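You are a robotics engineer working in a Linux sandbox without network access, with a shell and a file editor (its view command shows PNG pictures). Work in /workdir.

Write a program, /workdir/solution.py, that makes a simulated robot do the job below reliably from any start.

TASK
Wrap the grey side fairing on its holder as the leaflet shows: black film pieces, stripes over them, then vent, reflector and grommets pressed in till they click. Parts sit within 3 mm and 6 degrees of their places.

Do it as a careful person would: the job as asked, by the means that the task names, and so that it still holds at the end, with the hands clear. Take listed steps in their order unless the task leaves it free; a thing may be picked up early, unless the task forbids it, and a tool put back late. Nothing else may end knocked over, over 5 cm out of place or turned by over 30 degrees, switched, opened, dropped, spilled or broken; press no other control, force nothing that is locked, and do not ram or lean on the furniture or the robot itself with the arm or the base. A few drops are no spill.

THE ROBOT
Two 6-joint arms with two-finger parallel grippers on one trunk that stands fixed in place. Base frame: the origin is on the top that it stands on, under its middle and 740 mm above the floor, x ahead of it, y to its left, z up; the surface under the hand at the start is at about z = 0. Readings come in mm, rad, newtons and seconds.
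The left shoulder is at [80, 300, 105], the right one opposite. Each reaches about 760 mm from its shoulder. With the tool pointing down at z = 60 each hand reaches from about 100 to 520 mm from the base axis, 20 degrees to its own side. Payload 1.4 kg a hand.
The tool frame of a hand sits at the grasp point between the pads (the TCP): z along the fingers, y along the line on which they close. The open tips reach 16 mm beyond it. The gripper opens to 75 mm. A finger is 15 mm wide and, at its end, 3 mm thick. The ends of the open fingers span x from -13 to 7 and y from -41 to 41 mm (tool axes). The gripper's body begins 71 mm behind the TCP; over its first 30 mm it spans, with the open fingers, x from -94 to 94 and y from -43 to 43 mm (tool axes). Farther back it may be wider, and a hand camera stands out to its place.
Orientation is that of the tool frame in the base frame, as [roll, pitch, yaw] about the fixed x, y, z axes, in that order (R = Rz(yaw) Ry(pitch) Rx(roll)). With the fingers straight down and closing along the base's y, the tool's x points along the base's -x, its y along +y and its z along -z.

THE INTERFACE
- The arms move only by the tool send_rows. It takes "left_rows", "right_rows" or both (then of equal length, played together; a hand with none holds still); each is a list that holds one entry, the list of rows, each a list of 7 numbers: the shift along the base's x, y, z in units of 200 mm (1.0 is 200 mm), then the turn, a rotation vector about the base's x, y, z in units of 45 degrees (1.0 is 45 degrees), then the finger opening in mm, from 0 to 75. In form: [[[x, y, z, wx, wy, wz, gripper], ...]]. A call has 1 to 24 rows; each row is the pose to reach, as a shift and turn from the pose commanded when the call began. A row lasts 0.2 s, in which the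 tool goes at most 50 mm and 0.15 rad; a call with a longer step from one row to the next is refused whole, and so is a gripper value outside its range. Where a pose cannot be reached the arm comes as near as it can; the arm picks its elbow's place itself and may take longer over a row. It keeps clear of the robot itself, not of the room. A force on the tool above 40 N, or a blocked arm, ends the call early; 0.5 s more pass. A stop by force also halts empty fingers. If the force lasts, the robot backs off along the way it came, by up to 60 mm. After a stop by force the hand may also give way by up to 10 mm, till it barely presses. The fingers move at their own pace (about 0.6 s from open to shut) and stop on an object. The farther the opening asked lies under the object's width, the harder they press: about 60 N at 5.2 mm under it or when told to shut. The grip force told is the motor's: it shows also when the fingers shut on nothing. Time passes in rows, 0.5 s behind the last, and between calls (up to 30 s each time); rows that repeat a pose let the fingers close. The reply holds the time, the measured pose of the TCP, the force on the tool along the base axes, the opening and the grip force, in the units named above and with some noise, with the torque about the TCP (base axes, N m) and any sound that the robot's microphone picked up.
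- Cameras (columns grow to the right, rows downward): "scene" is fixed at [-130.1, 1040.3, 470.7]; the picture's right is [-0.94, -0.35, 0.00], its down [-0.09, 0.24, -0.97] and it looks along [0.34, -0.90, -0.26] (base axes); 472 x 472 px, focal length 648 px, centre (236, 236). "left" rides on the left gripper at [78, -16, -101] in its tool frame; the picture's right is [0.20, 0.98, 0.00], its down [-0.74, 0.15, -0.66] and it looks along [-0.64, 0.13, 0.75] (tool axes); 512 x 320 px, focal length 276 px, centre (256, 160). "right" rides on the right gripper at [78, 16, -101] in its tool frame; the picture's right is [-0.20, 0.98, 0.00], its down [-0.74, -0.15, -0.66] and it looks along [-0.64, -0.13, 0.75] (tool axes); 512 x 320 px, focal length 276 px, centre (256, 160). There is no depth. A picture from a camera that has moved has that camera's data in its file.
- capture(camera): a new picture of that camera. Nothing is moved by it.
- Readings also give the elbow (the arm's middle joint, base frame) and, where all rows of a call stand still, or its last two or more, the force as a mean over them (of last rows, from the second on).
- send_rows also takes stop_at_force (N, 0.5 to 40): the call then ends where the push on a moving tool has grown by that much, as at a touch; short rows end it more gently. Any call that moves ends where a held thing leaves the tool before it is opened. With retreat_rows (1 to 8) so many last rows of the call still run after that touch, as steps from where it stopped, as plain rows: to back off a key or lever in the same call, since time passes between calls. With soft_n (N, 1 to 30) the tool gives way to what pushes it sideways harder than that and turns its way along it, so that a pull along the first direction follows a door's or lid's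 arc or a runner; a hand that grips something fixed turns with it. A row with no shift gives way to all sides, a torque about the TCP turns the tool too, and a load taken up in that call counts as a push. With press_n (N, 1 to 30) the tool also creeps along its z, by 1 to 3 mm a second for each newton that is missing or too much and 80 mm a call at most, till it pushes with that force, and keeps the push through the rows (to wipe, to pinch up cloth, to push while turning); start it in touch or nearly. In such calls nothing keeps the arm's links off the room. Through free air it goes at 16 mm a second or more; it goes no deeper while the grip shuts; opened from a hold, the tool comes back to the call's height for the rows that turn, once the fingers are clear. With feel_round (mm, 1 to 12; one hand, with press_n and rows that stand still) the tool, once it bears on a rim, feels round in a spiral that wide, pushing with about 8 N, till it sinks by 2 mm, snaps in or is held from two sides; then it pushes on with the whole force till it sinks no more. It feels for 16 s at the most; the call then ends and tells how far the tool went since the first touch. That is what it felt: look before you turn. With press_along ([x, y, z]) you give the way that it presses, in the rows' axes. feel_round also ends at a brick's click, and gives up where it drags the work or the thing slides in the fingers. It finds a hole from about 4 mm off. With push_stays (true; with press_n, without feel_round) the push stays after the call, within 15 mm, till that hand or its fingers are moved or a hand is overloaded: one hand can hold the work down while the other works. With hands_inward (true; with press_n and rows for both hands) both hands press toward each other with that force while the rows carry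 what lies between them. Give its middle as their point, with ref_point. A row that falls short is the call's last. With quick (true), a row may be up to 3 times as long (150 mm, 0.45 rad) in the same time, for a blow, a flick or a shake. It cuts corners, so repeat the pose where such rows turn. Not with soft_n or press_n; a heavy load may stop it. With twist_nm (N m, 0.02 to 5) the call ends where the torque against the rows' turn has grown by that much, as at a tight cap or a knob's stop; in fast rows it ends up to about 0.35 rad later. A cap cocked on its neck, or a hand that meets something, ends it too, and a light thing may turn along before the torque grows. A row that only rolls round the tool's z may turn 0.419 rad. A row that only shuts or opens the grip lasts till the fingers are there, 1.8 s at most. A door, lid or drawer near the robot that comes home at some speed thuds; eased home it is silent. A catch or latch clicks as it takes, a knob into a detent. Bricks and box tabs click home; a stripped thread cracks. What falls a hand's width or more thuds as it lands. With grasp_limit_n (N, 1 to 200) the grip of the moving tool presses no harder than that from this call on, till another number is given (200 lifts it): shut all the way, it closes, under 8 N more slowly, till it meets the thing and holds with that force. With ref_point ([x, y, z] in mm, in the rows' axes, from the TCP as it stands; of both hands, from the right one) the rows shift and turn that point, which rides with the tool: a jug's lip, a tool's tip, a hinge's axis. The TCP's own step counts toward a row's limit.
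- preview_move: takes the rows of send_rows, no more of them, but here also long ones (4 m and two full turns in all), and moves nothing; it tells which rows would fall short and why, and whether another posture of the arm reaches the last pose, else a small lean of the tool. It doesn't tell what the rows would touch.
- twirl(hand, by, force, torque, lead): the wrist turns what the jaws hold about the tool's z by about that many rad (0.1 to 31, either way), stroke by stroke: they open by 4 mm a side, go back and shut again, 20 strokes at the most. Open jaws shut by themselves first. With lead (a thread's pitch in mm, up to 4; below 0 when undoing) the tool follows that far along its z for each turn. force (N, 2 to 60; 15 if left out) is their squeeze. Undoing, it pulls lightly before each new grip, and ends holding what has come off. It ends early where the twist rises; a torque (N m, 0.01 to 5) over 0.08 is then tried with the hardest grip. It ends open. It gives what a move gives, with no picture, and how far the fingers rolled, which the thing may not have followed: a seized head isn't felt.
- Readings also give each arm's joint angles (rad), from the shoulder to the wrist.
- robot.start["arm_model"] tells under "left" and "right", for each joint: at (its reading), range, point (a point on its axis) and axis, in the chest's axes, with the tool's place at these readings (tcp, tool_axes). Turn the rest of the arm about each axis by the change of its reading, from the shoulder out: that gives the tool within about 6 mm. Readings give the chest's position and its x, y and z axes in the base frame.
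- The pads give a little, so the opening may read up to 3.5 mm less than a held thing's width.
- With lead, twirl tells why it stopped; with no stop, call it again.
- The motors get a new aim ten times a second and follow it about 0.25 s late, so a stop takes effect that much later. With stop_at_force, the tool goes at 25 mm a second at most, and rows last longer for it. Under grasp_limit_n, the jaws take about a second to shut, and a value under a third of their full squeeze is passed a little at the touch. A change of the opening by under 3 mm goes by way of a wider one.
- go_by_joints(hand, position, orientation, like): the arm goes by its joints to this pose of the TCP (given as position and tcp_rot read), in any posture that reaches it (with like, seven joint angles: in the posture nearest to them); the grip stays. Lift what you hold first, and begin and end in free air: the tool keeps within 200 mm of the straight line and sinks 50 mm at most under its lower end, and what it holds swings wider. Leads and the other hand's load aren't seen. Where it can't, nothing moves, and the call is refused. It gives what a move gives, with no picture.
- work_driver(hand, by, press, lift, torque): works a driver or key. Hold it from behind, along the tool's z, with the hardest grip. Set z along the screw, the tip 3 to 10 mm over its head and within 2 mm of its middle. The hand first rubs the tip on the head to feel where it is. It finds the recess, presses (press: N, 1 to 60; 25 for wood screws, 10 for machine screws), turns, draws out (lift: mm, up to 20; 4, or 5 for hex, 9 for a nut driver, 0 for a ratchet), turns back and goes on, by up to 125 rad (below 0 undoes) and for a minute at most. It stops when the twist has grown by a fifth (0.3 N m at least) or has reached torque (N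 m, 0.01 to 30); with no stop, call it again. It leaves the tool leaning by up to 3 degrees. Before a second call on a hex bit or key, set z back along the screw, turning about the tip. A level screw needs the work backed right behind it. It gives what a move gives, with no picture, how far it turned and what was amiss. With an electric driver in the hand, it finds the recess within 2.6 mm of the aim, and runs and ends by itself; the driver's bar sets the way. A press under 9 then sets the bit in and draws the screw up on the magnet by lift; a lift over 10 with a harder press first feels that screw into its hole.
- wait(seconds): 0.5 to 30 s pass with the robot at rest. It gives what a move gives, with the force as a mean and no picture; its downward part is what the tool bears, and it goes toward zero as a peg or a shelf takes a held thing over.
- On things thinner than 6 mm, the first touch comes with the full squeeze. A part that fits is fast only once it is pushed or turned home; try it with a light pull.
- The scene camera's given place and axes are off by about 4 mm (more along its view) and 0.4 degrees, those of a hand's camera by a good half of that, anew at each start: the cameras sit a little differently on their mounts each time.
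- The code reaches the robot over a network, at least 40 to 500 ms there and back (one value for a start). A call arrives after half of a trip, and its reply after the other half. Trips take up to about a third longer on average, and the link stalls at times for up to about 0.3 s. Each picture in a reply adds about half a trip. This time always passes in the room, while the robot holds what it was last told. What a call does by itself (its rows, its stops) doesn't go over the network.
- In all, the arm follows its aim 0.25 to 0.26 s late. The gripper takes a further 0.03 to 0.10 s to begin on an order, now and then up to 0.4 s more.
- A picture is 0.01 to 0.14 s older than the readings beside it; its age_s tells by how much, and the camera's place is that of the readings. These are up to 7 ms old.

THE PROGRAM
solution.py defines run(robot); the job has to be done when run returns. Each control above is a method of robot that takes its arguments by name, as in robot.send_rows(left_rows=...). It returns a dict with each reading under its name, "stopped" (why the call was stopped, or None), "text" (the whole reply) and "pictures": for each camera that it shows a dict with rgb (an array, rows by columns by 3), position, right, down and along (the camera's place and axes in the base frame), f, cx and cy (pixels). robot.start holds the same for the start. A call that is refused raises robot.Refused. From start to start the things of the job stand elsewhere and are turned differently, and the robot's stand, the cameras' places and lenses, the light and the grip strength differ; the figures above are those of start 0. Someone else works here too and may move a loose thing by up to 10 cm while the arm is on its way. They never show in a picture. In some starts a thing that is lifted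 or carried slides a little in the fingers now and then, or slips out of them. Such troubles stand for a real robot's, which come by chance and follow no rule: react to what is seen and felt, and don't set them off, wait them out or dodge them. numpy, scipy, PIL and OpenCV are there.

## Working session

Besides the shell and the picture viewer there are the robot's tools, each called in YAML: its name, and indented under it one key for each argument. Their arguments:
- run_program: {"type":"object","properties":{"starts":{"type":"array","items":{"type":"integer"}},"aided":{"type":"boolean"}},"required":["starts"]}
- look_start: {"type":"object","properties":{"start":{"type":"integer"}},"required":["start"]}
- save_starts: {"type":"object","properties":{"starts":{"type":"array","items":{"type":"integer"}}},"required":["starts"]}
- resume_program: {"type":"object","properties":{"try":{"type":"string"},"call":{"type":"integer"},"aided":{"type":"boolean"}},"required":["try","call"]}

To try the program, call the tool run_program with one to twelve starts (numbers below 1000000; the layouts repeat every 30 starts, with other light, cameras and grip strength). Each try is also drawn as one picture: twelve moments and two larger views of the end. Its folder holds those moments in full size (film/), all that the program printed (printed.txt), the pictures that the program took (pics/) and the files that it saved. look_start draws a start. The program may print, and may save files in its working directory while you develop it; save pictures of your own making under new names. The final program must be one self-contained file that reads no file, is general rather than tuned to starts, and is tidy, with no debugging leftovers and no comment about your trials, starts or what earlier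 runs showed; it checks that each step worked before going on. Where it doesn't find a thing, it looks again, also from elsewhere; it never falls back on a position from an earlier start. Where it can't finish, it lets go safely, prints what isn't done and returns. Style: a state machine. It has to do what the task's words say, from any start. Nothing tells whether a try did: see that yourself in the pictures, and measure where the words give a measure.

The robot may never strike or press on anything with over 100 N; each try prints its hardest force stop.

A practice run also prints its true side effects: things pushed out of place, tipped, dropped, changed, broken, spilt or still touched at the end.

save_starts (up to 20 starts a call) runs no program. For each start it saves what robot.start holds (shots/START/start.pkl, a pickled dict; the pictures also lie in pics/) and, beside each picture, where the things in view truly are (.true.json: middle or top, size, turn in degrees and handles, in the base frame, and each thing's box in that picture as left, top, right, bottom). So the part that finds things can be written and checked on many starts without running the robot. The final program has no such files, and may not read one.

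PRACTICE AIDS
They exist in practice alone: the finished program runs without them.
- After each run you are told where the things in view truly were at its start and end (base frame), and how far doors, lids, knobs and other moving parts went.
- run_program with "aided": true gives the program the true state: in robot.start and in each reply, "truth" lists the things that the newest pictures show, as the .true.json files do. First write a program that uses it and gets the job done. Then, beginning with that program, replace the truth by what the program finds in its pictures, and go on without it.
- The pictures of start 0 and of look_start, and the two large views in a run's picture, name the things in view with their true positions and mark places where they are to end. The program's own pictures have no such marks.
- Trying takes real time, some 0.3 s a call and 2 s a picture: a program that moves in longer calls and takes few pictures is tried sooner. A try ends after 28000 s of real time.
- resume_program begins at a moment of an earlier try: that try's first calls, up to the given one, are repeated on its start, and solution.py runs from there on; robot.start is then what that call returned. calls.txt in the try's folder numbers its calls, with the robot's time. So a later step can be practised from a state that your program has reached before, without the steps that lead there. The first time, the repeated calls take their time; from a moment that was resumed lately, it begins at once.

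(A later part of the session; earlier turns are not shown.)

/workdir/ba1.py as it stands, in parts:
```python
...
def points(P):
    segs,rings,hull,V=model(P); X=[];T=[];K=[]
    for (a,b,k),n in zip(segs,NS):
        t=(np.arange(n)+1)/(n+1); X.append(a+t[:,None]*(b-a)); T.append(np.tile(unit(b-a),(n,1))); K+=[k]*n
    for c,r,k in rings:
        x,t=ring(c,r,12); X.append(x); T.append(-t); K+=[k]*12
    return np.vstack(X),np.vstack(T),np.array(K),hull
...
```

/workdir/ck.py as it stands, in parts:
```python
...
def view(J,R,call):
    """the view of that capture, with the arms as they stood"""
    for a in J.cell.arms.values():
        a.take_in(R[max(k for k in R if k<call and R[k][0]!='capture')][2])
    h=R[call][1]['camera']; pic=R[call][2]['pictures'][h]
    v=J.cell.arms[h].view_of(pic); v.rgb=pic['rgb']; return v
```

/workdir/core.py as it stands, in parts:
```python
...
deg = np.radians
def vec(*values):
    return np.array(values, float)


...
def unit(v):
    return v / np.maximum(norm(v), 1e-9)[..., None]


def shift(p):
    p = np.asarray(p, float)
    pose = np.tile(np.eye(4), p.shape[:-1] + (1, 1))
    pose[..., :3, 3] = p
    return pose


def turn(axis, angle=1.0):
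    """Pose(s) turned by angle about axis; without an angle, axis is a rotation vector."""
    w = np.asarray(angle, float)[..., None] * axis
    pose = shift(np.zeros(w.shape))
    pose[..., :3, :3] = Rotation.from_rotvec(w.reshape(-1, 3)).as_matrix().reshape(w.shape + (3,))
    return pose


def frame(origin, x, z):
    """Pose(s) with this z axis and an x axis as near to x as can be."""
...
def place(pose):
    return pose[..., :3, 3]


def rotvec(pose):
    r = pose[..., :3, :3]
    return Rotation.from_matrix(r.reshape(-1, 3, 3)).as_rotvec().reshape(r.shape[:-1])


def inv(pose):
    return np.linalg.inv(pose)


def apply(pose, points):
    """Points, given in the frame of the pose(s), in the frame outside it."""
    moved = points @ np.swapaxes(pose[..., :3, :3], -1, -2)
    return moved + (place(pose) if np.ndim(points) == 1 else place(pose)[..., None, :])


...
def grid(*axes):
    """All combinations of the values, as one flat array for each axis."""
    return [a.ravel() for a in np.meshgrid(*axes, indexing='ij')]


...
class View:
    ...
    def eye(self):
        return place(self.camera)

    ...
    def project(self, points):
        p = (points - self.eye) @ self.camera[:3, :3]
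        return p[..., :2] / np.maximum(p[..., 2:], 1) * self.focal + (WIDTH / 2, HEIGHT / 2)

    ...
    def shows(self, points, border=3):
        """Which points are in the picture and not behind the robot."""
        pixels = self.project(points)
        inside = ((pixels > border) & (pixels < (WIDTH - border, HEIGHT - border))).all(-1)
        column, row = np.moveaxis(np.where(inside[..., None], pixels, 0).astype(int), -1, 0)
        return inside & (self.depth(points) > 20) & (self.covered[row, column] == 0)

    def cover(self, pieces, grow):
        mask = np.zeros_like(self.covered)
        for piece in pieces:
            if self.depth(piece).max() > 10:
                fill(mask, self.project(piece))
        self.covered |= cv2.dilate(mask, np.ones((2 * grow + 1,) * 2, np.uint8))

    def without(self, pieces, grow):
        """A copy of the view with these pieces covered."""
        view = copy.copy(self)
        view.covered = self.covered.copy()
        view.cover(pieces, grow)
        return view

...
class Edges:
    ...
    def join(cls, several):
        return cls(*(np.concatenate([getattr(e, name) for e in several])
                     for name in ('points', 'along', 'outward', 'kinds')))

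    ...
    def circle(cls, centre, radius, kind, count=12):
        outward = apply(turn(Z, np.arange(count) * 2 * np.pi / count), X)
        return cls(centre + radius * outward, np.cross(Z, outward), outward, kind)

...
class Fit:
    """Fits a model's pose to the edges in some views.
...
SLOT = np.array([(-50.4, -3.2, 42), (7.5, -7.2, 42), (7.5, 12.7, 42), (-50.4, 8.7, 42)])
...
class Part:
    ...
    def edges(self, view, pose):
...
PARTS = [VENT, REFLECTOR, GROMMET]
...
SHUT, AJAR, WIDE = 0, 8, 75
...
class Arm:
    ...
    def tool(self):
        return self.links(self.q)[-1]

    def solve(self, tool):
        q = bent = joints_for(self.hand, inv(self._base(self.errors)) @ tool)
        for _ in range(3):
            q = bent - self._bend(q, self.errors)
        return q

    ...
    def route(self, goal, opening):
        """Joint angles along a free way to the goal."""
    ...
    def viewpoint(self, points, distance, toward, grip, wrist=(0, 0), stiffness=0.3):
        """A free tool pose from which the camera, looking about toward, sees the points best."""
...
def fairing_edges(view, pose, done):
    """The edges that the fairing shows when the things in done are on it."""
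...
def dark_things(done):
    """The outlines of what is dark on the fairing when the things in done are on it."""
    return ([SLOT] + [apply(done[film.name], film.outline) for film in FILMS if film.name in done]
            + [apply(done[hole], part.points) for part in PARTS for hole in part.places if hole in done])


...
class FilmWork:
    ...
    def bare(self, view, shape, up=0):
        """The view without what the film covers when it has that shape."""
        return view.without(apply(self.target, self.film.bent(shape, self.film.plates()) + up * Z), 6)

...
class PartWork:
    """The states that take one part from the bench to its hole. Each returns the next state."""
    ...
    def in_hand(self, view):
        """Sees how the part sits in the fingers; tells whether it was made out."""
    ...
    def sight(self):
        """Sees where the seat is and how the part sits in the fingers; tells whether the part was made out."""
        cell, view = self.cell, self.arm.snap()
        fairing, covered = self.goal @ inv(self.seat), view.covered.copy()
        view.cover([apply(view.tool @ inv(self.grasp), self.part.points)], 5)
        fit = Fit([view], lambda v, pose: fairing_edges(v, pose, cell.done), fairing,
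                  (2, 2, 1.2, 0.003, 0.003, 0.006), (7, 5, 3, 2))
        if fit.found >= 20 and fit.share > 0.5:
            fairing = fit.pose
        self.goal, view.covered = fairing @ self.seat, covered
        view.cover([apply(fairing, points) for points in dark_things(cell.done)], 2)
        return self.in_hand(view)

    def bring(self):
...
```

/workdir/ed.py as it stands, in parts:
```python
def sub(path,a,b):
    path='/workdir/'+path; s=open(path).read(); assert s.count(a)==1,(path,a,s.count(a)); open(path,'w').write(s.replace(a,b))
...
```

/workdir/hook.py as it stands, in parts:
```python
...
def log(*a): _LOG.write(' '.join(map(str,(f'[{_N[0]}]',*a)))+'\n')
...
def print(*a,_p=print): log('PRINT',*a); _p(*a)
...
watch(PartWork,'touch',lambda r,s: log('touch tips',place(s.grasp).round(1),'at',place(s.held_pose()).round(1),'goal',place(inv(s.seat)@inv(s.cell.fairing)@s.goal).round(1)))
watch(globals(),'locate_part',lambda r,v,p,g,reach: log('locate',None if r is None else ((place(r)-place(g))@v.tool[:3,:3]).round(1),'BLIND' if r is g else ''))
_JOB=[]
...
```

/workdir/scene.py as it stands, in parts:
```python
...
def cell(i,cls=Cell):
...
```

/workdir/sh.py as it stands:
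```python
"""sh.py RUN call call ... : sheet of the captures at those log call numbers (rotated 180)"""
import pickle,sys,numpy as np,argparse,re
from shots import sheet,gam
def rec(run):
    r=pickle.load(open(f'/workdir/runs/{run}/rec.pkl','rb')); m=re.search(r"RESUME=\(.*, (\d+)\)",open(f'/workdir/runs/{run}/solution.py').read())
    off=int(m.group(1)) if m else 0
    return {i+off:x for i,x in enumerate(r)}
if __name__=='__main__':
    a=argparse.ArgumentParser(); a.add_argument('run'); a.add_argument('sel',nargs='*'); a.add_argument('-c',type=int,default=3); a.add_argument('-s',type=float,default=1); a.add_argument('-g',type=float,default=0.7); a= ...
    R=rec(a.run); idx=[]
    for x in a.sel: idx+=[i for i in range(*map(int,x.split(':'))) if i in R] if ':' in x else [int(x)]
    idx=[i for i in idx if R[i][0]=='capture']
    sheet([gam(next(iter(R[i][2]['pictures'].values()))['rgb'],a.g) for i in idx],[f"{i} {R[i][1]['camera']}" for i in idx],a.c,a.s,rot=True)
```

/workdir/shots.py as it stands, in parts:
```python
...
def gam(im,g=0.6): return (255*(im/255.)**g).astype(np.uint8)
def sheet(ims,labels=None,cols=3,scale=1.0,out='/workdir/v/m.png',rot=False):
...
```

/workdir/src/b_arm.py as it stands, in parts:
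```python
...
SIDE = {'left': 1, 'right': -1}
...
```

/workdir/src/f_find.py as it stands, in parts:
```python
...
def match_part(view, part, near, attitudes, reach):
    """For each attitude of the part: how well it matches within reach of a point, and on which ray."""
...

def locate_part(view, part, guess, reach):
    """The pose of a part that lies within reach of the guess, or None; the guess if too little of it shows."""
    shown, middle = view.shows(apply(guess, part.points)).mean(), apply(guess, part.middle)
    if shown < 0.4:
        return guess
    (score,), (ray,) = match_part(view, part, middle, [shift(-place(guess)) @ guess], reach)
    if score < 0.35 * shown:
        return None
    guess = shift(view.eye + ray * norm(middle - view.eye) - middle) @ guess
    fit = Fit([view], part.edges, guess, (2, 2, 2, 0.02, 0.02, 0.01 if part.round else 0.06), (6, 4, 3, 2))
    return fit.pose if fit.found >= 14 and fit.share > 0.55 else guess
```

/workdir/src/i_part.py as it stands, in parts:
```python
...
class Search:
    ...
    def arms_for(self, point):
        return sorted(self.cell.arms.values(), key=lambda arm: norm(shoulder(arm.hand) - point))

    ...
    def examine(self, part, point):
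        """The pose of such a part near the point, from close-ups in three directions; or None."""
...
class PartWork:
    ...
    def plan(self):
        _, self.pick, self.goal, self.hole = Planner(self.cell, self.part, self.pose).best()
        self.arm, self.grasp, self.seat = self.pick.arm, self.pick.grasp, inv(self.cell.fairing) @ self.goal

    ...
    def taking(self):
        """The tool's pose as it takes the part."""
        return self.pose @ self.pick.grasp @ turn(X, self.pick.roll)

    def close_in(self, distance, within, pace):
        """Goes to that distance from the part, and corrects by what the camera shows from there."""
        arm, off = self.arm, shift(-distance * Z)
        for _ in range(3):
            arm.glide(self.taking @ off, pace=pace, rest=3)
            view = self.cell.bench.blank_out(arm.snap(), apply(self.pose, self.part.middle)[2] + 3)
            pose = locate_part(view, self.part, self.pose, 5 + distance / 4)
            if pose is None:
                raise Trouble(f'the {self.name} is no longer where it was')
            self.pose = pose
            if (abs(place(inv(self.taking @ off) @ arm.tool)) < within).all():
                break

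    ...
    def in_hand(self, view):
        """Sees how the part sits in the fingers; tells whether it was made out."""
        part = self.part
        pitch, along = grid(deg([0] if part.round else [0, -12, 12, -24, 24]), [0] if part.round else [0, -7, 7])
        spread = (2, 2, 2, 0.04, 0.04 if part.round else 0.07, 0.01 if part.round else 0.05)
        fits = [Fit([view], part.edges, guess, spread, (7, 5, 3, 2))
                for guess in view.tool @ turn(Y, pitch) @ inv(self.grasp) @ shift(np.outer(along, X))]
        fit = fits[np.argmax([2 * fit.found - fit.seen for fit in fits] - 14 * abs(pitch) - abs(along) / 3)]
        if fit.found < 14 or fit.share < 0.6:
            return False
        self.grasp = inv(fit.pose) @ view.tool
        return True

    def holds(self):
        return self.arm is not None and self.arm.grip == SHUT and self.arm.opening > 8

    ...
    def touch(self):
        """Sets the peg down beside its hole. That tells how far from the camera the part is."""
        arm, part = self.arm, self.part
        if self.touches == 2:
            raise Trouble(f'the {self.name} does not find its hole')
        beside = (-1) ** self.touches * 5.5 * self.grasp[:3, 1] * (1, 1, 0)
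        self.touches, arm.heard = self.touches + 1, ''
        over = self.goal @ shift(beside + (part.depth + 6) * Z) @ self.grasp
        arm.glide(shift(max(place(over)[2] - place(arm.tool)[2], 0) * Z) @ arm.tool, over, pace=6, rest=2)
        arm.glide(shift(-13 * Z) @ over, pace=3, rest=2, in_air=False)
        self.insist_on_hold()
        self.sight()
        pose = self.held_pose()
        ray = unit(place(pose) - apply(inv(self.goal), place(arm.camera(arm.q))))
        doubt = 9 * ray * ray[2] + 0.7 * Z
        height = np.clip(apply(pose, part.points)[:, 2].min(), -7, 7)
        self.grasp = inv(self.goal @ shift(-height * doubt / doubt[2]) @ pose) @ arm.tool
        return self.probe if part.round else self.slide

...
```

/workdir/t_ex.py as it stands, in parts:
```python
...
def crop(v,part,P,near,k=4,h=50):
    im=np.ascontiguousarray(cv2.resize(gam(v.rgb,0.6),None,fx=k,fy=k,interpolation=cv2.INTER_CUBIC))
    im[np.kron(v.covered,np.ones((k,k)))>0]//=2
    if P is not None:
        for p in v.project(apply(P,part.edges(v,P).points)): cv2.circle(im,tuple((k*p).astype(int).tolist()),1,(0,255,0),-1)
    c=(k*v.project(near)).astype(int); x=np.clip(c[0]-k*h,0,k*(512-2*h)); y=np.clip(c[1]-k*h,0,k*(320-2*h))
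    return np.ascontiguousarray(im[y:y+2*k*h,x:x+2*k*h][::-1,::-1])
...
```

```bash
cd /workdir && python3 - <<'E'
from ed import sub
sub('src/i_part.py',"""        fairing, covered = self.goal @ inv(self.seat), view.covered.copy()
        view.cover([apply(view.tool @ inv(self.grasp), self.part.points)], 5)
        fit = Fit([view], lambda v, pose: fairing_edges(v, pose, cell.done), fairing,
                  (2, 2, 1.2, 0.003, 0.003, 0.006), (7, 5, 3, 2))
""","""        fairing = self.goal @ inv(self.seat)
        fit = Fit([view.without([apply(view.tool @ inv(self.grasp), self.part.points)], 5)],
                  lambda v, pose: fairing_edges(v, pose, cell.done), fairing,
                  (2, 2, 1.2, 0.003, 0.003, 0.006), (7, 5, 3, 2))
""")
sub('src/i_part.py',"""        self.goal, view.covered = fairing @ self.seat, covered
        view.cover([apply(fairing, points) for points in dark_things(cell.done)], 2)
        return self.in_hand(view)
""","""        self.goal = fairing @ self.seat
        return self.in_hand(view.without([apply(fairing, points) for points in dark_things(cell.done)], 2))
""")
E
python3 build.py; cat > t_ih.py <<'E'
import sys,ck,core,cv2,numpy as np,time
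from core import *
from shots import sheet,gam
np.set_printoptions(precision=1,suppress=True)
core.PartWork.insert=core.PartWork.take_out=core.PartWork.touch
ims=[];names=[]
for s in sys.argv[1:]:
    run,call=s.split(':'); call=int(call); J=ck.job(run,call-1); R=ck.rec(run); w=J.work; v=ck.view(J,R,call)
    w.seat=inv(J.cell.fairing)@w.goal; w.arm.snap=lambda: v; g0=w.grasp; t=time.time(); ok=w.sight()
    print(s,ok,place(w.grasp),np.degrees(rotvec(w.grasp@inv(g0))),w.arm.opening,'%.1fs'%(time.time()-t))
    im=np.ascontiguousarray(cv2.resize(gam(v.rgb,0.6),None,fx=3,fy=3,interpolation=cv2.INTER_CUBIC))
    P=v.tool@inv(w.grasp); e=w.part.edges(v,P)
    for p in v.project(apply(P,e.points)): cv2.circle(im,tuple((3*p).astype(int).tolist()),2,(0,255,0),-1)
    c=(3*v.project(place(P))).astype(int); x=np.clip(c[0]-250,0,1536-500); y=np.clip(c[1]-250,0,960-500)
    ims.append(np.ascontiguousarray(im[y:y+500,x:x+500][::-1,::-1])); names.append(s[9:])
sheet(ims,names,5,0.6)
E
python3 t_ih.py 061_start2:96 061_start2:147 061_start4:75 061_start21:104 061_start29:103 061_start1:77 061_start24:98 061_start13:164 061_start7:79 061_start21:155 061_start4:181 061_start13:211 061_start7:111 061_start1:174 061_start1:448
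```

```text
061_start2:96 True [-5.8  0.2  7.9] [  0.  -21.4  -1.6] 13.0 0.2s
061_start2:147 True [-8.3  0.4  5.1] [-0.2 -1.8 -1.2] 12.9 0.2s
061_start4:75 True [-0.1  0.7  6.2] [ 0.  -1.   1.7] 14.6 0.2s
061_start21:104 True [ 2.1 -2.5  8.8] [2.4 1.  0.8] 22.9 0.2s
061_start29:103 False [1.5 0.  6.4] [ 0. -0.  0.] 20.4 0.2s
061_start1:77 True [ 3.3 -2.   3. ] [1.  9.9 2.4] 24.2 0.2s
061_start24:98 True [ 0.8 -0.1  1.5] [ 0.3  0.4 -1. ] 22.7 0.3s
061_start13:164 True [17.4 -0.2  4.8] [0.4 3.4 1.7] 17.1 0.4s
061_start7:79 True [ 0.1 -0.4  5.3] [0.9 0.1 0.9] 14.1 0.2s
061_start21:155 True [ 7.7 -0.5  7.3] [-0.5 -3.7 -0.7] 15.3 0.2s
061_start4:181 False [-0.8  1.4  1.9] [ 0.  0. -0.] 21.1 0.0s
061_start13:211 True [-0.3 -0.3  1.4] [-1.5  0.9 -0. ] 22.8 0.0s
061_start7:111 True [-0.7 -1.5  1.8] [ 1.  -1.6  0. ] 22.5 0.0s
061_start1:174 False [ 0.5 -0.9  1.4] [-0. -0. -0.] 22.8 0.0s
061_start1:448 True [-0.5  0.1  1.9] [ 0.8  1.  -0. ] 20.0 0.0s
```

View /workdir/v/m.png

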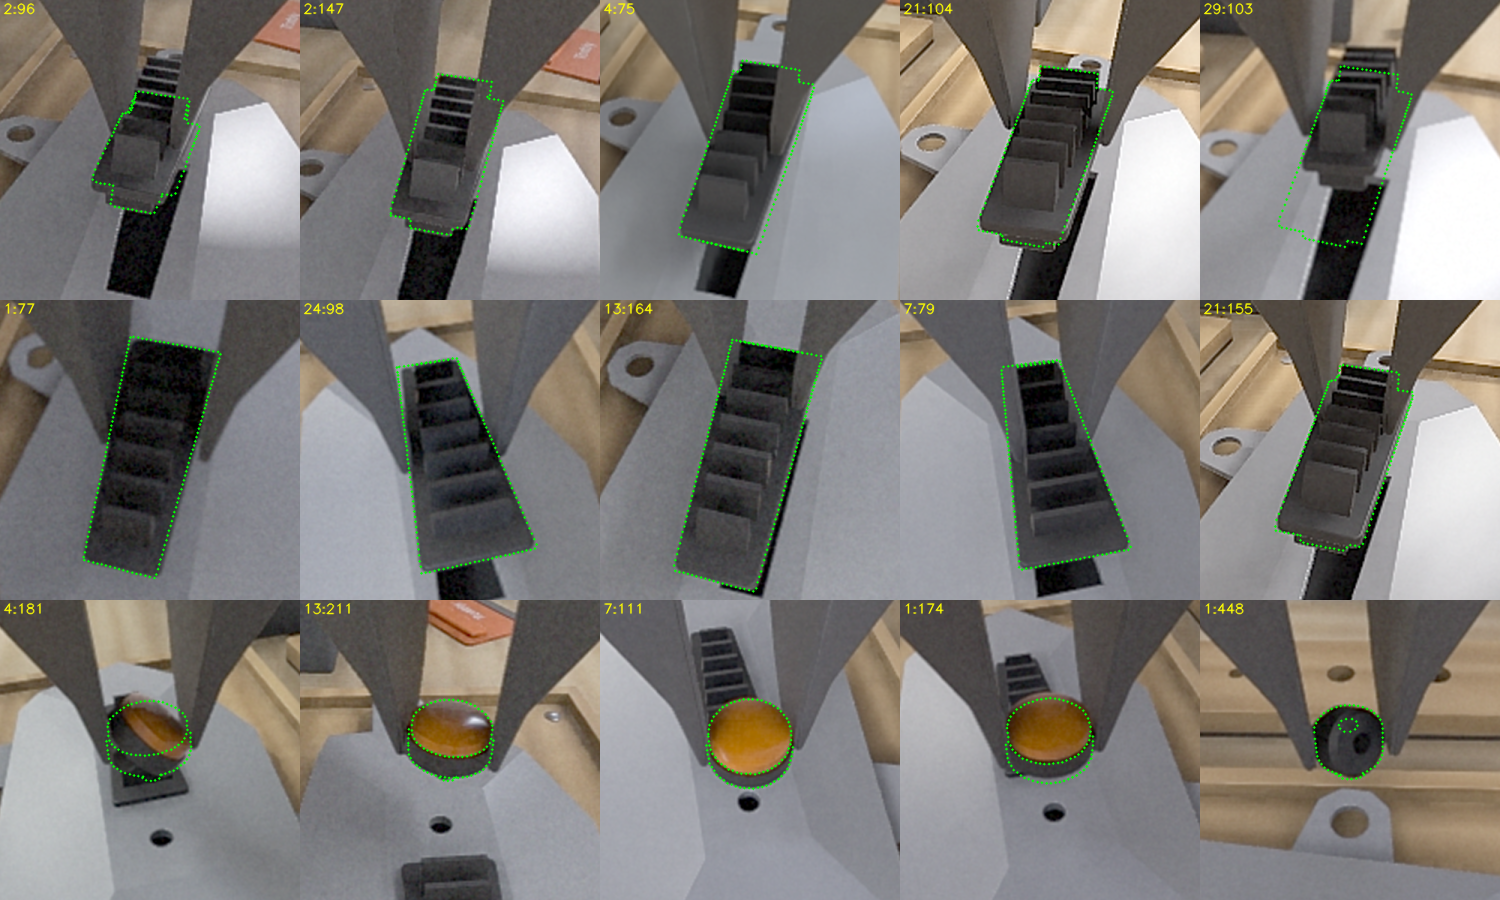

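```bash
cd /workdir && python3 - <<'E'
from sh import rec
for s,h,a,b in ((29,'left',92,106),(2,'left',70,98),(21,'left',69,108),(1,'left',63,80),(24,'right',87,100),(4,'left',66,77)):
    R=rec(f'061_start{s}')
    print(s,' '.join(f"{k}:cap" if R[k][0]=='capture' else f"{k}:{R[k][2][h+'_opening']:.1f}/{R[k][2][h+'_gripper_force']:.0f}" for k in range(a,b)))
E
grep -E "^\[(9[3-9]|10[0-3])\]" runs/061_start29/log.txt | cut -c1-150;  grep -E "^\[(8[4-9]|9[0-6])\]" runs/061_start2/log.txt | cut -c1-150
```

```text
29 92:cap 93:38.5/0 94:38.5/0 95:cap 96:38.5/0 97:cap 98:38.5/0 99:38.5/0 100:20.6/29 101:20.4/28 102:20.4/28 103:cap 104:20.4/28 105:20.4/27
2 70:cap 71:37.9/0 72:37.9/0 73:cap 74:37.9/0 75:cap 76:75.0/0 77:75.0/0 78:cap 79:75.0/0 80:75.0/0 81:cap 82:75.0/0 83:cap 84:37.9/0 85:37.9/0 86:cap 87:37.9/0 88:cap 89:37.9/0 90:37.9/0 91:37.9/0 92:37.9/0 93:13.0/31 94:13.0/31 95:13.0/31 96:cap 97:13.0/31
21 69:cap 70:37.4/0 71:37.4/0 72:cap 73:37.7/0 74:37.4/0 75:37.4/0 76:37.4/0 77:37.7/0 78:2.3/0 79:0.0/41 80:0.0/40 81:74.9/0 82:cap 83:74.9/0 84:74.9/0 85:cap 86:74.9/0 87:cap 88:74.9/0 89:38.0/0 90:38.0/0 91:cap 92:38.0/0 93:cap 94:38.0/0 95:cap 96:38.0/0 97:38.0/0 98:38.0/0 99:38.0/0 100:38.0/0 101:23.1/26 102:22.9/26 103:22.9/26 104:cap 105:22.9/32 106:22.9/32 107:22.9/31
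1 63:cap 64:38.0/0 65:38.0/0 66:cap 67:38.0/0 68:cap 69:38.0/0 70:cap 71:38.0/0 72:38.0/0 73:24.2/26 74:24.2/27 75:24.2/27 76:24.2/26 77:cap 78:24.2/26 79:24.2/26
24 87:cap 88:74.9/0 89:38.2/0 90:38.2/0 91:cap 92:38.2/0 93:cap 94:38.2/0 95:22.7/27 96:22.7/27 97:22.7/26 98:cap 99:22.7/27
4 66:cap 67:37.6/0 68:37.6/0 69:cap 70:37.6/0 71:37.6/0 72:14.8/28 73:14.6/28 74:14.6/28 75:cap 76:14.6/28
[95]    fit fit_part 104/111 [ 4.7   1.41 -7.3  -1.26 -3.4  -1.21]
[97]    fit fit_part 102/113 [ 0.85 -0.07 -0.24 -0.04 -0.98 -0.05]
[97] STATE take vent t 213.1
[101] STATE bring vent t 220.3
[103]    fit fit_part 23/60 [-0.25 -1.12  1.27 -1.73  0.27  1.25]
[103] in_hand tips [1.47 0.   6.42] z [ 0.34  0.   -0.94] opening 20.4
[103]    fit bring 130/139 [ 0.55  1.9   0.13 -0.05 -0.05 -0.08]
[103] STATE insert vent t 225.0
[86]    fit fit_part 106/127 [ 1.75  3.61 -6.37 -1.36 -2.45 -1.09]
[88]    fit fit_part 83/113 [ 1.26  0.18 -0.77 -0.44 -1.1  -0.55]
[88] STATE take vent t 187.9
[94] STATE bring vent t 198.2
[96]    fit fit_part 24/58 [-0.53 -1.    1.37  0.25  2.77  0.23]
[96] in_hand tips [1.14 0.   7.03] z [ 0.34  0.   -0.94] opening 13.0
[96]    fit bring 130/146 [ 0.59 -0.32 -0.4   0.06  0.05 -0.15]
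[96] STATE insert vent t 201.6
```

```bash
cd /workdir && cat > t_ih2.py <<'E'
import sys,ck,core,cv2,numpy as np,time
from core import *
from t_ex import crop
from shots import sheet
np.set_printoptions(precision=1,suppress=True)
core.PartWork.insert=core.PartWork.take_out=core.PartWork.touch
ims=[];names=[]
for s in sys.argv[1:]:
    run,call=s.split(':'); call=int(call); J=ck.job(run,call-1); R=ck.rec(run); w=J.work; v=ck.view(J,R,call); part=w.part
    v2=v.without([apply(J.cell.fairing,SLOT)],2)
    pitch,along,up=grid(deg(range(-30,31,10)),range(-24,25,6),(-5,0,5))
    G=v.tool@turn(Y,pitch)@inv(w.grasp)@shift(np.c_[along,0*up,up])
    fits=[Fit([v2],part.edges,g,(2,2,2,.04,.07,.05),(7,5,3,2)) for g in G]
    sc=np.array([2*f.found-f.seen for f in fits])
    for k in np.argsort(-sc)[:4]:
        g=inv(fits[k].pose)@v.tool; print(s,fits[k].found,fits[k].seen,place(g),np.degrees(rotvec(g@inv(w.grasp))))
    P=fits[sc.argmax()].pose; ims.append(crop(v,part,P,place(P),4,75)); names.append(s)
    for c in [k for k in R if R[k][0]=='capture' and k<call][-1:]:
        v=ck.view(J,R,c); ims.append(crop(v,part,w.pose,place(w.pose),4,75)); names.append(str(c))
sheet(ims,names,4,0.66)
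E
python3 t_ih2.py 061_start2:96 061_start29:103
```

```text
061_start2:96 32 36 [-17.    0.    2.2] [ -0.1 -31.9   0. ]
061_start2:96 30 36 [-22.9   0.    2.2] [ -0.1 -31.9   0. ]
061_start2:96 32 42 [-23.3   0.1   6.1] [ -0.8 -33.6   0.2]
061_start2:96 37 52 [-4.3 -1.8  2.2] [  0.3 -31.9   1.6]
061_start29:103 75 84 [2.2 0.3 0.8] [  5.4 -30.1   0.8]
061_start29:103 73 84 [-10.8   1.2   0.8] [  5.1 -30.2  -2.1]
061_start29:103 73 85 [4.4 0.4 0.8] [  5.  -30.3   0. ]
061_start29:103 77 96 [15.6  1.4  0.7] [  4.9 -30.2  -2.7]
```

View /workdir/v/m.png

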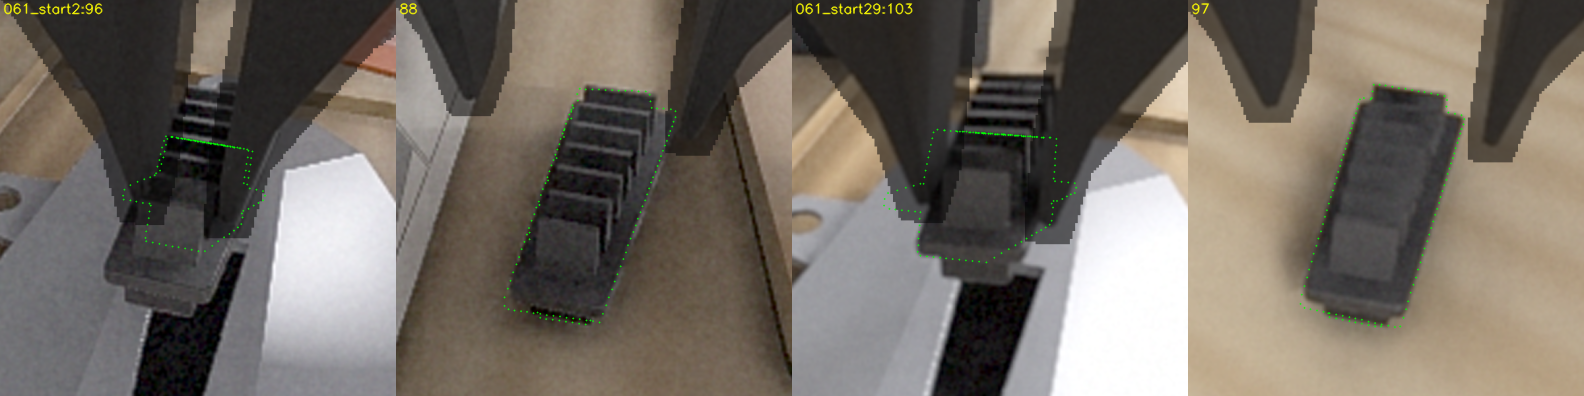

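```bash
cd /workdir && python3 - <<'E'
from ed import sub,cut
s=open('src/f_find.py').read(); i=s.index('def locate_part'); 
s=s[:i]+'''def locate_part(view, part, guess, spread, pitches=(0,)):
    """The pose of a part that lies within some spread (base axes) of the guess, and whether its edges fit.

    The pose is None if the part is not there, and the guess if too little of it shows. The size of a
    blurred outline tells little of its distance, so only the direction to it is used.
    """
    shown, middle = view.shows(apply(guess, part.points)).mean(), apply(guess, part.middle)
    if shown < 0.25:
        return guess, False

    def placed(attitude, ray):
        across = (np.eye(3) - np.outer(ray, ray)) * spread
        step = spread * np.linalg.lstsq(across, across @ ((view.eye - middle) / spread), rcond=1e-6)[0]
        return shift(middle + step) @ attitude @ shift(-part.middle)

    attitudes = shift(-place(guess)) @ guess @ turn(Y, deg(pitches))
    scores, rays = match_part(view, part, middle, attitudes, 4 + 2 * spread[0])
    best = np.argmax(scores - 0.002 * np.abs(pitches))
    if scores[best] < 0.3 * shown:
        return None, False
    pose = placed(attitudes[best], rays[best])
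    turning = (0.02, 0.02, 0.01) if part.round else (0.02, 0.01 * len(pitches), 0.06)
    fit = Fit([view], part.edges, pose, (1.5, 1.5, 1.5, *turning), (5, 4, 3, 2))
    if fit.found < 12 or fit.share < 0.55:
        return pose, False
    return placed(shift(-place(fit.pose)) @ fit.pose, unit(apply(fit.pose, part.middle) - view.eye)), True


'''
open('src/f_find.py','w').write(s)
sub('src/i_part.py',"pose = locate_part(view, self.part, self.pose, 5 + distance / 4)","pose, _ = locate_part(view, self.part, self.pose, vec(3, 3, 1.7) * (1 + distance / 100))")
s=open('src/i_part.py').read(); i=s.index("        part = self.part\n        pitch, along = grid("); j=s.index("    def holds(self)")
s=s[:i]+'''        spread, pitches = (vec(2, 2, 2), (0,)) if self.part.round else (vec(7, 7, 2), (0, -8, 8, -16, 16))
        pose, fitted = locate_part(view, self.part, view.tool @ inv(self.grasp), spread, pitches)
        if fitted or (pose is not None and not self.part.round):
            self.grasp = inv(pose) @ view.tool
        return fitted

'''+s[j:]
open('src/i_part.py','w').write(s)
sub('hook.py',"lambda r,v,p,g,reach: log('locate',None if r is None else ((place(r)-place(g))@v.tool[:3,:3]).round(1),'BLIND' if r is g else '')","lambda r,v,p,g,*a: log('locate',None if r[0] is None else ((place(r[0])-place(g))@v.tool[:3,:3]).round(1),r[1],'BLIND' if r[0] is g else '')")
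E
python3 build.py; python3 t_ih.py 061_start2:96 061_start2:147 061_start4:75 061_start21:104 061_start29:103 061_start1:77 061_start24:98 061_start13:164 061_start7:79 061_start21:155 061_start4:181 061_start13:211 061_start7:111 061_start1:174 061_start1:448
```

```text
061_start2:96 False [1.1 0.  7. ] [0. 0. 0.] 13.0 0.0s
061_start2:147 False [1.1 0.  7. ] [-0. -0. -0.] 12.9 0.0s
061_start4:75 False [0.6 0.  6.5] [ 0.  0. -0.] 14.6 0.0s
061_start21:104 True [ 3.1 -2.   8. ] [0.8 0.7 0.4] 22.9 0.1s
061_start29:103 False [-15.2  -2.3   0. ] [  0. -16.   0.] 20.4 0.1s
061_start1:77 True [ 2.8 -2.5  6. ] [ 0.2 10.   2.2] 24.2 0.1s
061_start24:98 True [ 3.2 -0.7  5.2] [ 0.2  0.2 -1. ] 22.7 0.1s
061_start13:164 True [17.3 -0.2  5. ] [0.1 3.2 1.6] 17.1 0.1s
061_start7:79 True [ 0.6 -0.5  6.3] [0.4 0.1 0.9] 14.1 0.1s
061_start21:155 True [ 5.2 -1.8  9.1] [ 0.3 -0.8 -0.4] 15.3 0.1s
061_start4:181 False [-0.8  1.4  1.9] [ 0.  0. -0.] 21.1 0.0s
061_start13:211 True [-0.1 -0.2  1.3] [-0.8  0.4 -0. ] 22.8 0.0s
061_start7:111 False [-0.  -0.1  1. ] [ 0. -0. -0.] 22.5 0.0s
061_start1:174 False [ 0.5 -0.9  1.4] [-0. -0. -0.] 22.8 0.0s
061_start1:448 True [-0.   0.   1.5] [ 0.2  0.4 -0. ] 20.0 0.0s
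```

View /workdir/v/m.png

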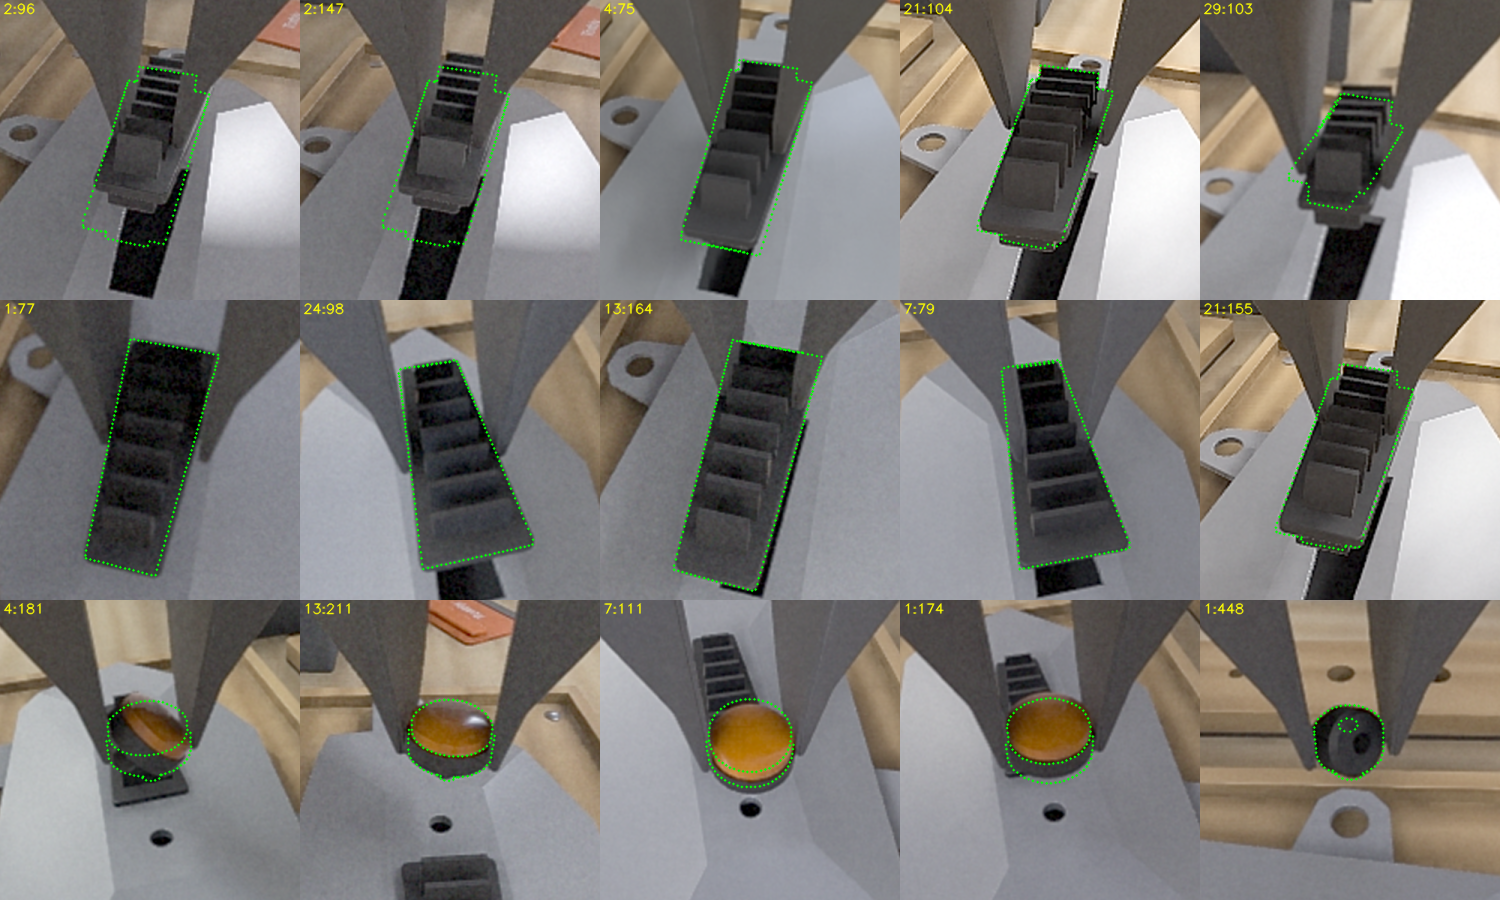

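```bash
cd /workdir && python3 - <<'E'
from ed import sub,cut
sub('src/f_find.py','''    The pose is None if the part is not there, and the guess if too little of it shows. The size of a
    blurred outline tells little of its distance, so only the direction to it is used.
    """
    shown, middle = view.shows(apply(guess, part.points)).mean(), apply(guess, part.middle)
    if shown < 0.25:
        return guess, False
''','''    The pose is None if the part is not there. The size of a blurred outline tells little of its
    distance, so only the direction to it is used.
    """
    shown, middle = view.shows(apply(guess, part.points)).mean(), apply(guess, part.middle)
''')
sub('src/i_part.py',"""            pose, _ = locate_part(""","""            if view.shows(apply(self.pose, self.part.points)).mean() < 0.3:
                break
            pose, _ = locate_part(""")
sub('src/i_part.py',"""        beside = (-1) ** self.touches * 5.5 * self.grasp[:3, 1] * (1, 1, 0)
""","""        beside = self.grasp[:3, :2] @ (0 if part.round else 8, (-1) ** self.touches * 5.5) * (1, 1, 0)
""")
E
python3 build.py; python3 t_ih.py 061_start2:96 061_start2:147 061_start4:75 061_start21:104 061_start29:103 061_start1:77 061_start24:98 061_start13:164 061_start7:79 061_start21:155 061_start4:181 061_start13:211 061_start7:111 061_start1:174 061_start1:448; grep -n "def part_colours" -A12 src/f_find.py; cat scene.py
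```

```text
061_start2:96 True [-5.7  0.2  5.4] [ 0.1 -9.9 -0.3] 13.0 0.1s
061_start2:147 True [-7.3  0.7  5. ] [-0.1 -9.5 -1.4] 12.9 0.1s
061_start4:75 True [-0.2  0.7  6.4] [-0.  -0.9  1.7] 14.6 0.1s
061_start21:104 True [ 3.1 -2.   8. ] [0.8 0.7 0.4] 22.9 0.0s
061_start29:103 False [-15.2  -2.3   0. ] [  0. -16.   0.] 20.4 0.1s
061_start1:77 True [ 2.8 -2.5  6. ] [ 0.2 10.   2.2] 24.2 0.1s
061_start24:98 True [ 3.2 -0.7  5.2] [ 0.2  0.2 -1. ] 22.7 0.1s
061_start13:164 True [17.3 -0.2  5. ] [0.1 3.2 1.6] 17.1 0.1s
061_start7:79 True [ 0.6 -0.5  6.3] [0.4 0.1 0.9] 14.1 0.1s
061_start21:155 True [ 5.2 -1.8  9.1] [ 0.3 -0.8 -0.4] 15.3 0.1s
061_start4:181 False [-0.8  1.4  1.9] [ 0.  0. -0.] 21.1 0.0s
061_start13:211 True [-0.1 -0.2  1.3] [-0.8  0.4 -0. ] 22.8 0.0s
061_start7:111 True [-0.8 -1.6  2. ] [ 0.6 -0.7  0. ] 22.5 0.0s
061_start1:174 False [ 0.5 -0.9  1.4] [-0. -0. -0.] 22.8 0.0s
061_start1:448 True [-0.   0.   1.5] [ 0.2  0.4 -0. ] 20.0 0.0s
125:def part_colours(view):
126-    """For each pixel, how much it looks like black plastic, and how much like the reflector's lens."""
127-    light, warm, red = view.colours()
128-    return (step_up(-light, -0.5, 0.14) * step_up(-warm, -0.33, 0.14),
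129-            step_up(warm, 0.88, 0.2) * step_up(-red / np.maximum(warm, 0.1), -0.615, 0.04))
130-
131-
132-def spot_parts(view):
133-    """Blobs that may be loose parts: for each its place, its kind and how unlike that kind it is."""
134-    spots = []
135-    black, orange = part_colours(view)
136-    blocked = cv2.dilate(view.covered, np.ones((3, 3)), borderValue=1)
137-    for mask, kinds in ((black, ((VENT, 70, 30), (GROMMET, 22, 19))), (orange, ((REFLECTOR, 23, 20),))):
"""a Cell with the true poses of a layout, for planning tests"""
from core import *
import pickle, tl
np.set_printoptions(precision=2,suppress=True,linewidth=200)
FIX={7:(318,-241),13:(318,9),17:(318,9),26:(318,9)}
RB={8:(451,-378,-96),21:(454,-399,-87),23:(459,-430,-90)}
class R:
    def __init__(s,i): s.start=pickle.load(open(f'/workdir/shots/{i}/start.pkl','rb'))
def cell(i,cls=Cell):
    c=cls(R(i)); T=tl.things(i); f=[t for t in T if 'grey side' in t['name']]
    if f: F=shift([*f[0]['centre'][:2],0])
    else:
        for n,off in (('slotted rack',(67,-524)),('fittings board',(157,11)),('side fairing leaflet',(351,11))):
            g=[t for t in T if t['name']==n]
            if g: F=shift([*(vec(*g[0]['centre'][:2])-off),0]); break
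    if i in FIX: F=shift([*FIX[i],0])
    c.calibration.fairing=F@turn(Z,deg(-90)); c.bench.set_fairing(c.fairing); del c.bench.solids['unknown']
    for t in T:
        if t['name']=='liner block':
            h='left' if t['centre'][1]>F[1,3] else 'right'; c.blocks[h]=shift([*t['centre'][:2],0])@turn(Z,deg(t['yaw']+90)); c.bench.set_block(h,c.blocks[h])
    if i in RB: c.set_block('right',shift([*RB[i][:2],0])@turn(Z,deg(RB[i][2]+90)))
    c.things=T
    return c

def why(a,q,opening):
    c,r=a.balls(q[None],opening); d={n:(s.distance(c[0])-r) for n,s in a.bench.solids.items()}; n=min(d,key=lambda n:d[n].min())
    return f'q {np.degrees(q).round()} jroom {joint_room(q):.2f} room {a.room(q[None],opening,alone=True)[0]:.1f} {n} {d[n].min():.1f} ball {d[n].argmin()}/{len(r)}'
```

View /workdir/v/m.png

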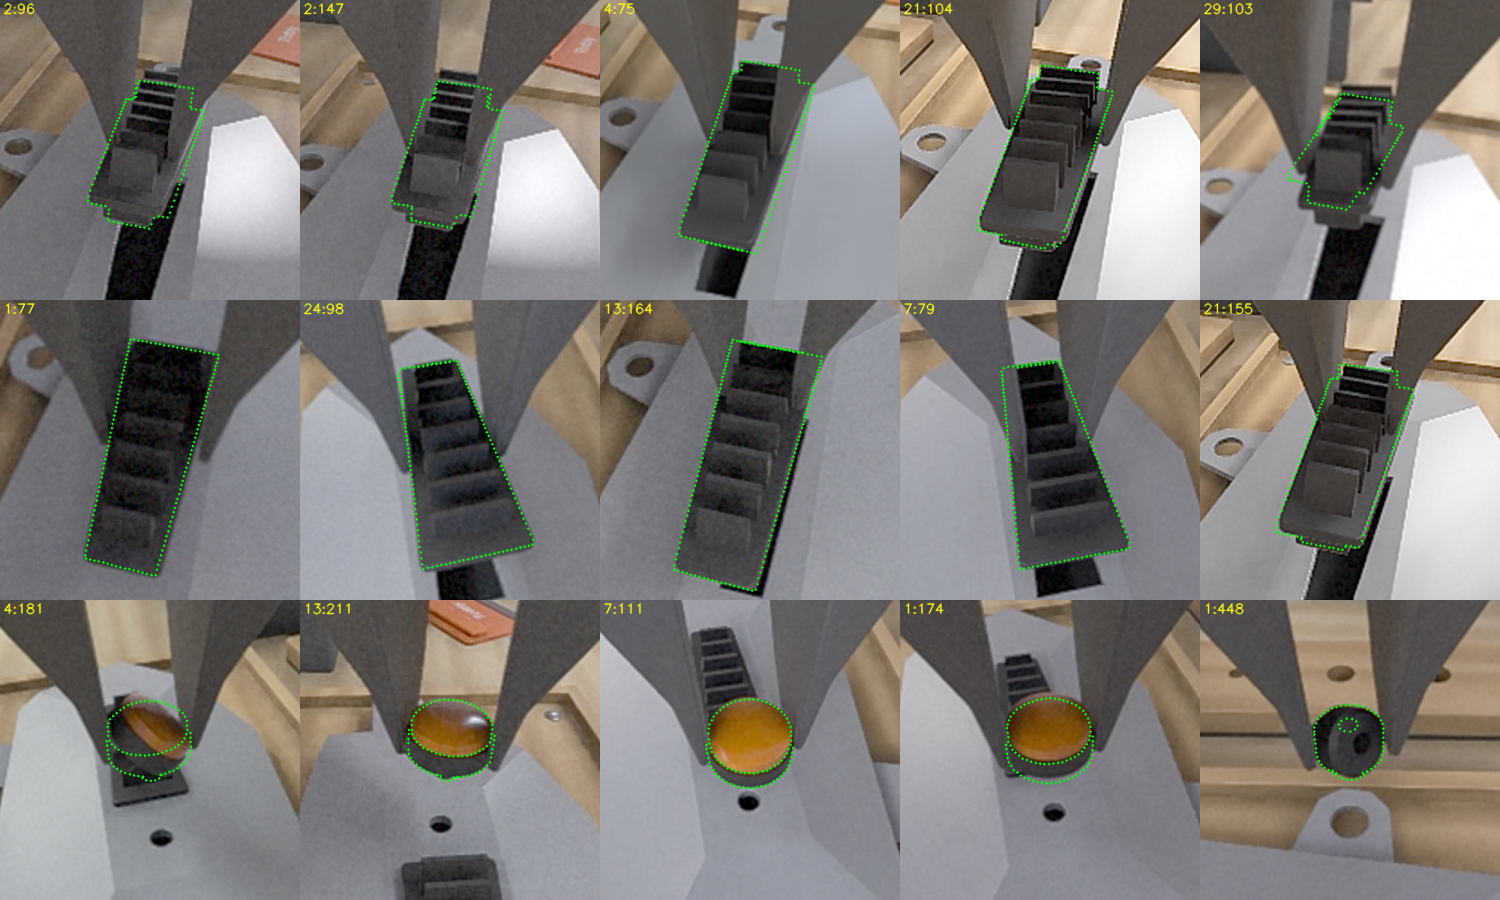

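```bash
cd /workdir && python3 - <<'E'
from ed import sub,cut
sub('src/f_find.py',"def locate_part(view, part, guess, spread, pitches=(0,)):","def locate_part(view, part, guess, spread):")
sub('src/f_find.py','''    def placed(attitude, ray):
        across = (np.eye(3) - np.outer(ray, ray)) * spread
        step = spread * np.linalg.lstsq(across, across @ ((view.eye - middle) / spread), rcond=1e-6)[0]
        return shift(middle + step) @ attitude @ shift(-part.middle)

    attitudes = shift(-place(guess)) @ guess @ turn(Y, deg(pitches))
    scores, rays = match_part(view, part, middle, attitudes, 4 + 2 * spread[0])
    best = np.argmax(scores - 0.002 * np.abs(pitches))
    if scores[best] < 0.3 * shown:
        return None, False
    pose = placed(attitudes[best], rays[best])
    turning = (0.02, 0.02, 0.01) if part.round else (0.02, 0.01 * len(pitches), 0.06)
    fit = Fit([view], part.edges, pose, (1.5, 1.5, 1.5, *turning), (5, 4, 3, 2))
    if fit.found < 12 or fit.share < 0.55:
        return pose, False
    return placed(shift(-place(fit.pose)) @ fit.pose, unit(apply(fit.pose, part.middle) - view.eye)), True
''','''    def placed(pose, ray):
        across = np.eye(3) - np.outer(ray, ray)
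        step = spread * np.linalg.lstsq(across * spread, across @ (view.eye - middle), rcond=1e-6)[0]
        return shift(middle + step - apply(pose, part.middle)) @ pose

    (score,), (ray,) = match_part(view, part, middle, [shift(-place(guess)) @ guess], 4 + 2 * spread[0])
    if score < 0.3 * shown:
        return None, False
    pose = placed(guess, ray)
    fit = Fit([view], part.edges, pose, (2, 2, 2, 0.004, 0.004, 0.004 if part.round else 0.06), (5, 4, 3, 2))
    if fit.found < 12 or fit.share < 0.55:
        return pose, False
    return placed(fit.pose, unit(apply(fit.pose, part.middle) - view.eye)), True
''')
sub('src/i_part.py','''        spread, pitches = (vec(2, 2, 2), (0,)) if self.part.round else (vec(7, 7, 2), (0, -8, 8, -16, 16))
        pose, fitted = locate_part(view, self.part, view.tool @ inv(self.grasp), spread, pitches)
''','''        spread = vec(2, 2, 2) if self.part.round else vec(6, 6, 2.5)
        pose, fitted = locate_part(view, self.part, view.tool @ inv(self.grasp), spread)
''')
E
python3 build.py; python3 t_ih.py 061_start2:96 061_start2:147 061_start4:75 061_start21:104 061_start29:103 061_start1:77 061_start4:181 061_start1:174
cat > t_pplan.py <<'E'
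"""plans and viewpoints for all parts at their true places (upright assumed)"""
from scene import *
import sys,time
def home(c):
    for a in c.arms.values(): a.q=a.solve(frame(vec(330,380*SIDE[a.hand],210),-X,vec(.55,.15*SIDE[a.hand],-.82)))
def views(c,part,point):
    out=''
    def look(points,distance,toward,level=21):
        for arm in c.search.arms_for(points.mean(0)):
            t=arm.viewpoint(points,distance,toward,WIDE)
            if t is not None: got.append('%d%s'%(np.degrees(np.arccos(unit(place(t@arm.mount)-point)[2])),'f'*(distance>200))); return 1
    got=[]; c.search.look=look
    import core; core.recognise=lambda *a:None
    c.search.examine(part,point); return '/'.join(got)
if __name__=='__main__':
  for i in map(int,sys.argv[1:] or range(30)):
    c=cell(i); out=[]; c.search.bare[:]=True
    for part in PARTS:
        for t in [t for t in c.things if part.name in t['name']]:
            home(c); w=PartWork(c,part); w.pose=shift(t['centre'])@turn(Z,deg(t['yaw']))@shift(-part.middle); v=views(c,part,vec(*t['centre'][:2],11))
            try: w.plan()
            except Trouble: out.append(f"{part.name[0]}FAIL{vec(*t['centre']).round()}"); continue
            out.append(part.name[0]+w.arm.hand[0]+('-RELAY' if w.hole is None else '')+(' c%.0f l%.0f'%(w.pick.cost,np.degrees(w.pick.lean)) if w.pick.cost>1.5 else '')+('r' if w.pick.roll else '')+(' '+v if v.count('/')<2 or 'f' in v else ''))
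            a=w.arm
            try: a.q=a.route(a.solve(w.taking@shift(-28*Z)),w.pick.opening)[-1]; a.route(a.solve(shift(33*Z)@w.goal@w.grasp),20)
            except Trouble: out[-1]+=' NOWAY'
            if w.hole: c.done[w.hole]=0
    print(i,'|'.join(out),flush=True)
E
(python3 t_pplan.py $(seq 0 14) > /tmp/a.txt 2>&1 &  python3 t_pplan.py $(seq 15 29) > /tmp/b.txt 2>&1; wait); cat /tmp/a.txt /tmp/b.txt
```

```text
061_start2:96 False [-5.4  1.2  5.4] [0. 0. 0.] 13.0 0.1s
061_start2:147 True [-6.4  0.4  5.2] [ 0.   0.  -1.2] 12.9 0.0s
061_start4:75 True [-0.1  0.6  6.4] [ 0. -0.  2.] 14.6 0.1s
061_start21:104 True [ 2.9 -1.9  8.3] [0.  0.  0.1] 22.9 0.1s
061_start29:103 False [-7.3  3.1  4.3] [ 0. -0. -0.] 20.4 0.1s
061_start1:77 True [-1.8 -2.6  6.3] [0. 0. 1.] 24.2 0.1s
061_start4:181 False [-0.8  1.4  1.9] [ 0.  0. -0.] 21.1 0.0s
061_start1:174 False [ 0.5 -0.9  1.4] [-0. -0. -0.] 22.8 0.0s
0 vr|gr|gr
1 vl c3 l10|gr|gr|gr
2 vr c2 l-40|rl|gr|gr|gr
3 vl|rl|gl|gl|gr
4 vl|gr|gr|gr
5 vl|rl|gl|gr|gr c3 l-20
6 vl|rr|gr|gr
7 vr|rr|gr|gr|gr
8 vl|rl|gr|gr|gr c11 l-30r 35f/5f/35f
9 vl c2 l10|rl|gr|gl|gr
10 vl|rr|gl|gr|gr
11 vl|rl|gr|gr|gr
12 vl|rl|gl|gl|gl
13 vl-RELAY c4 l20|rl|gl|gl|gr
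14 rl|gr|gl|gr
15 vl|rr|gr|gr|gr
16 vl c10 l-10r|rl c4 l20|gr|gr|gr
17 vl|rr|gr|gr|gl
18 vl|rr c4 l0r|gr|gr
19 vr|rr|gr|gl
20 vl|gr|gr|gr
21 vl|rr|gr|gr|gr
22 vl|rr|gl|gr|gr
23 vr|rr|gr|gr|gr c45 l0 21f/5f/35f
24 vl|rr c6 l-20r|gr|gr
25 vl|gr|gr
26 vl c23 l-10|rl|gr|gr|gr
27 vl|gr|gr
28 vl|rl|gr|gl
29 vl|rr|gr|gr|gr
```

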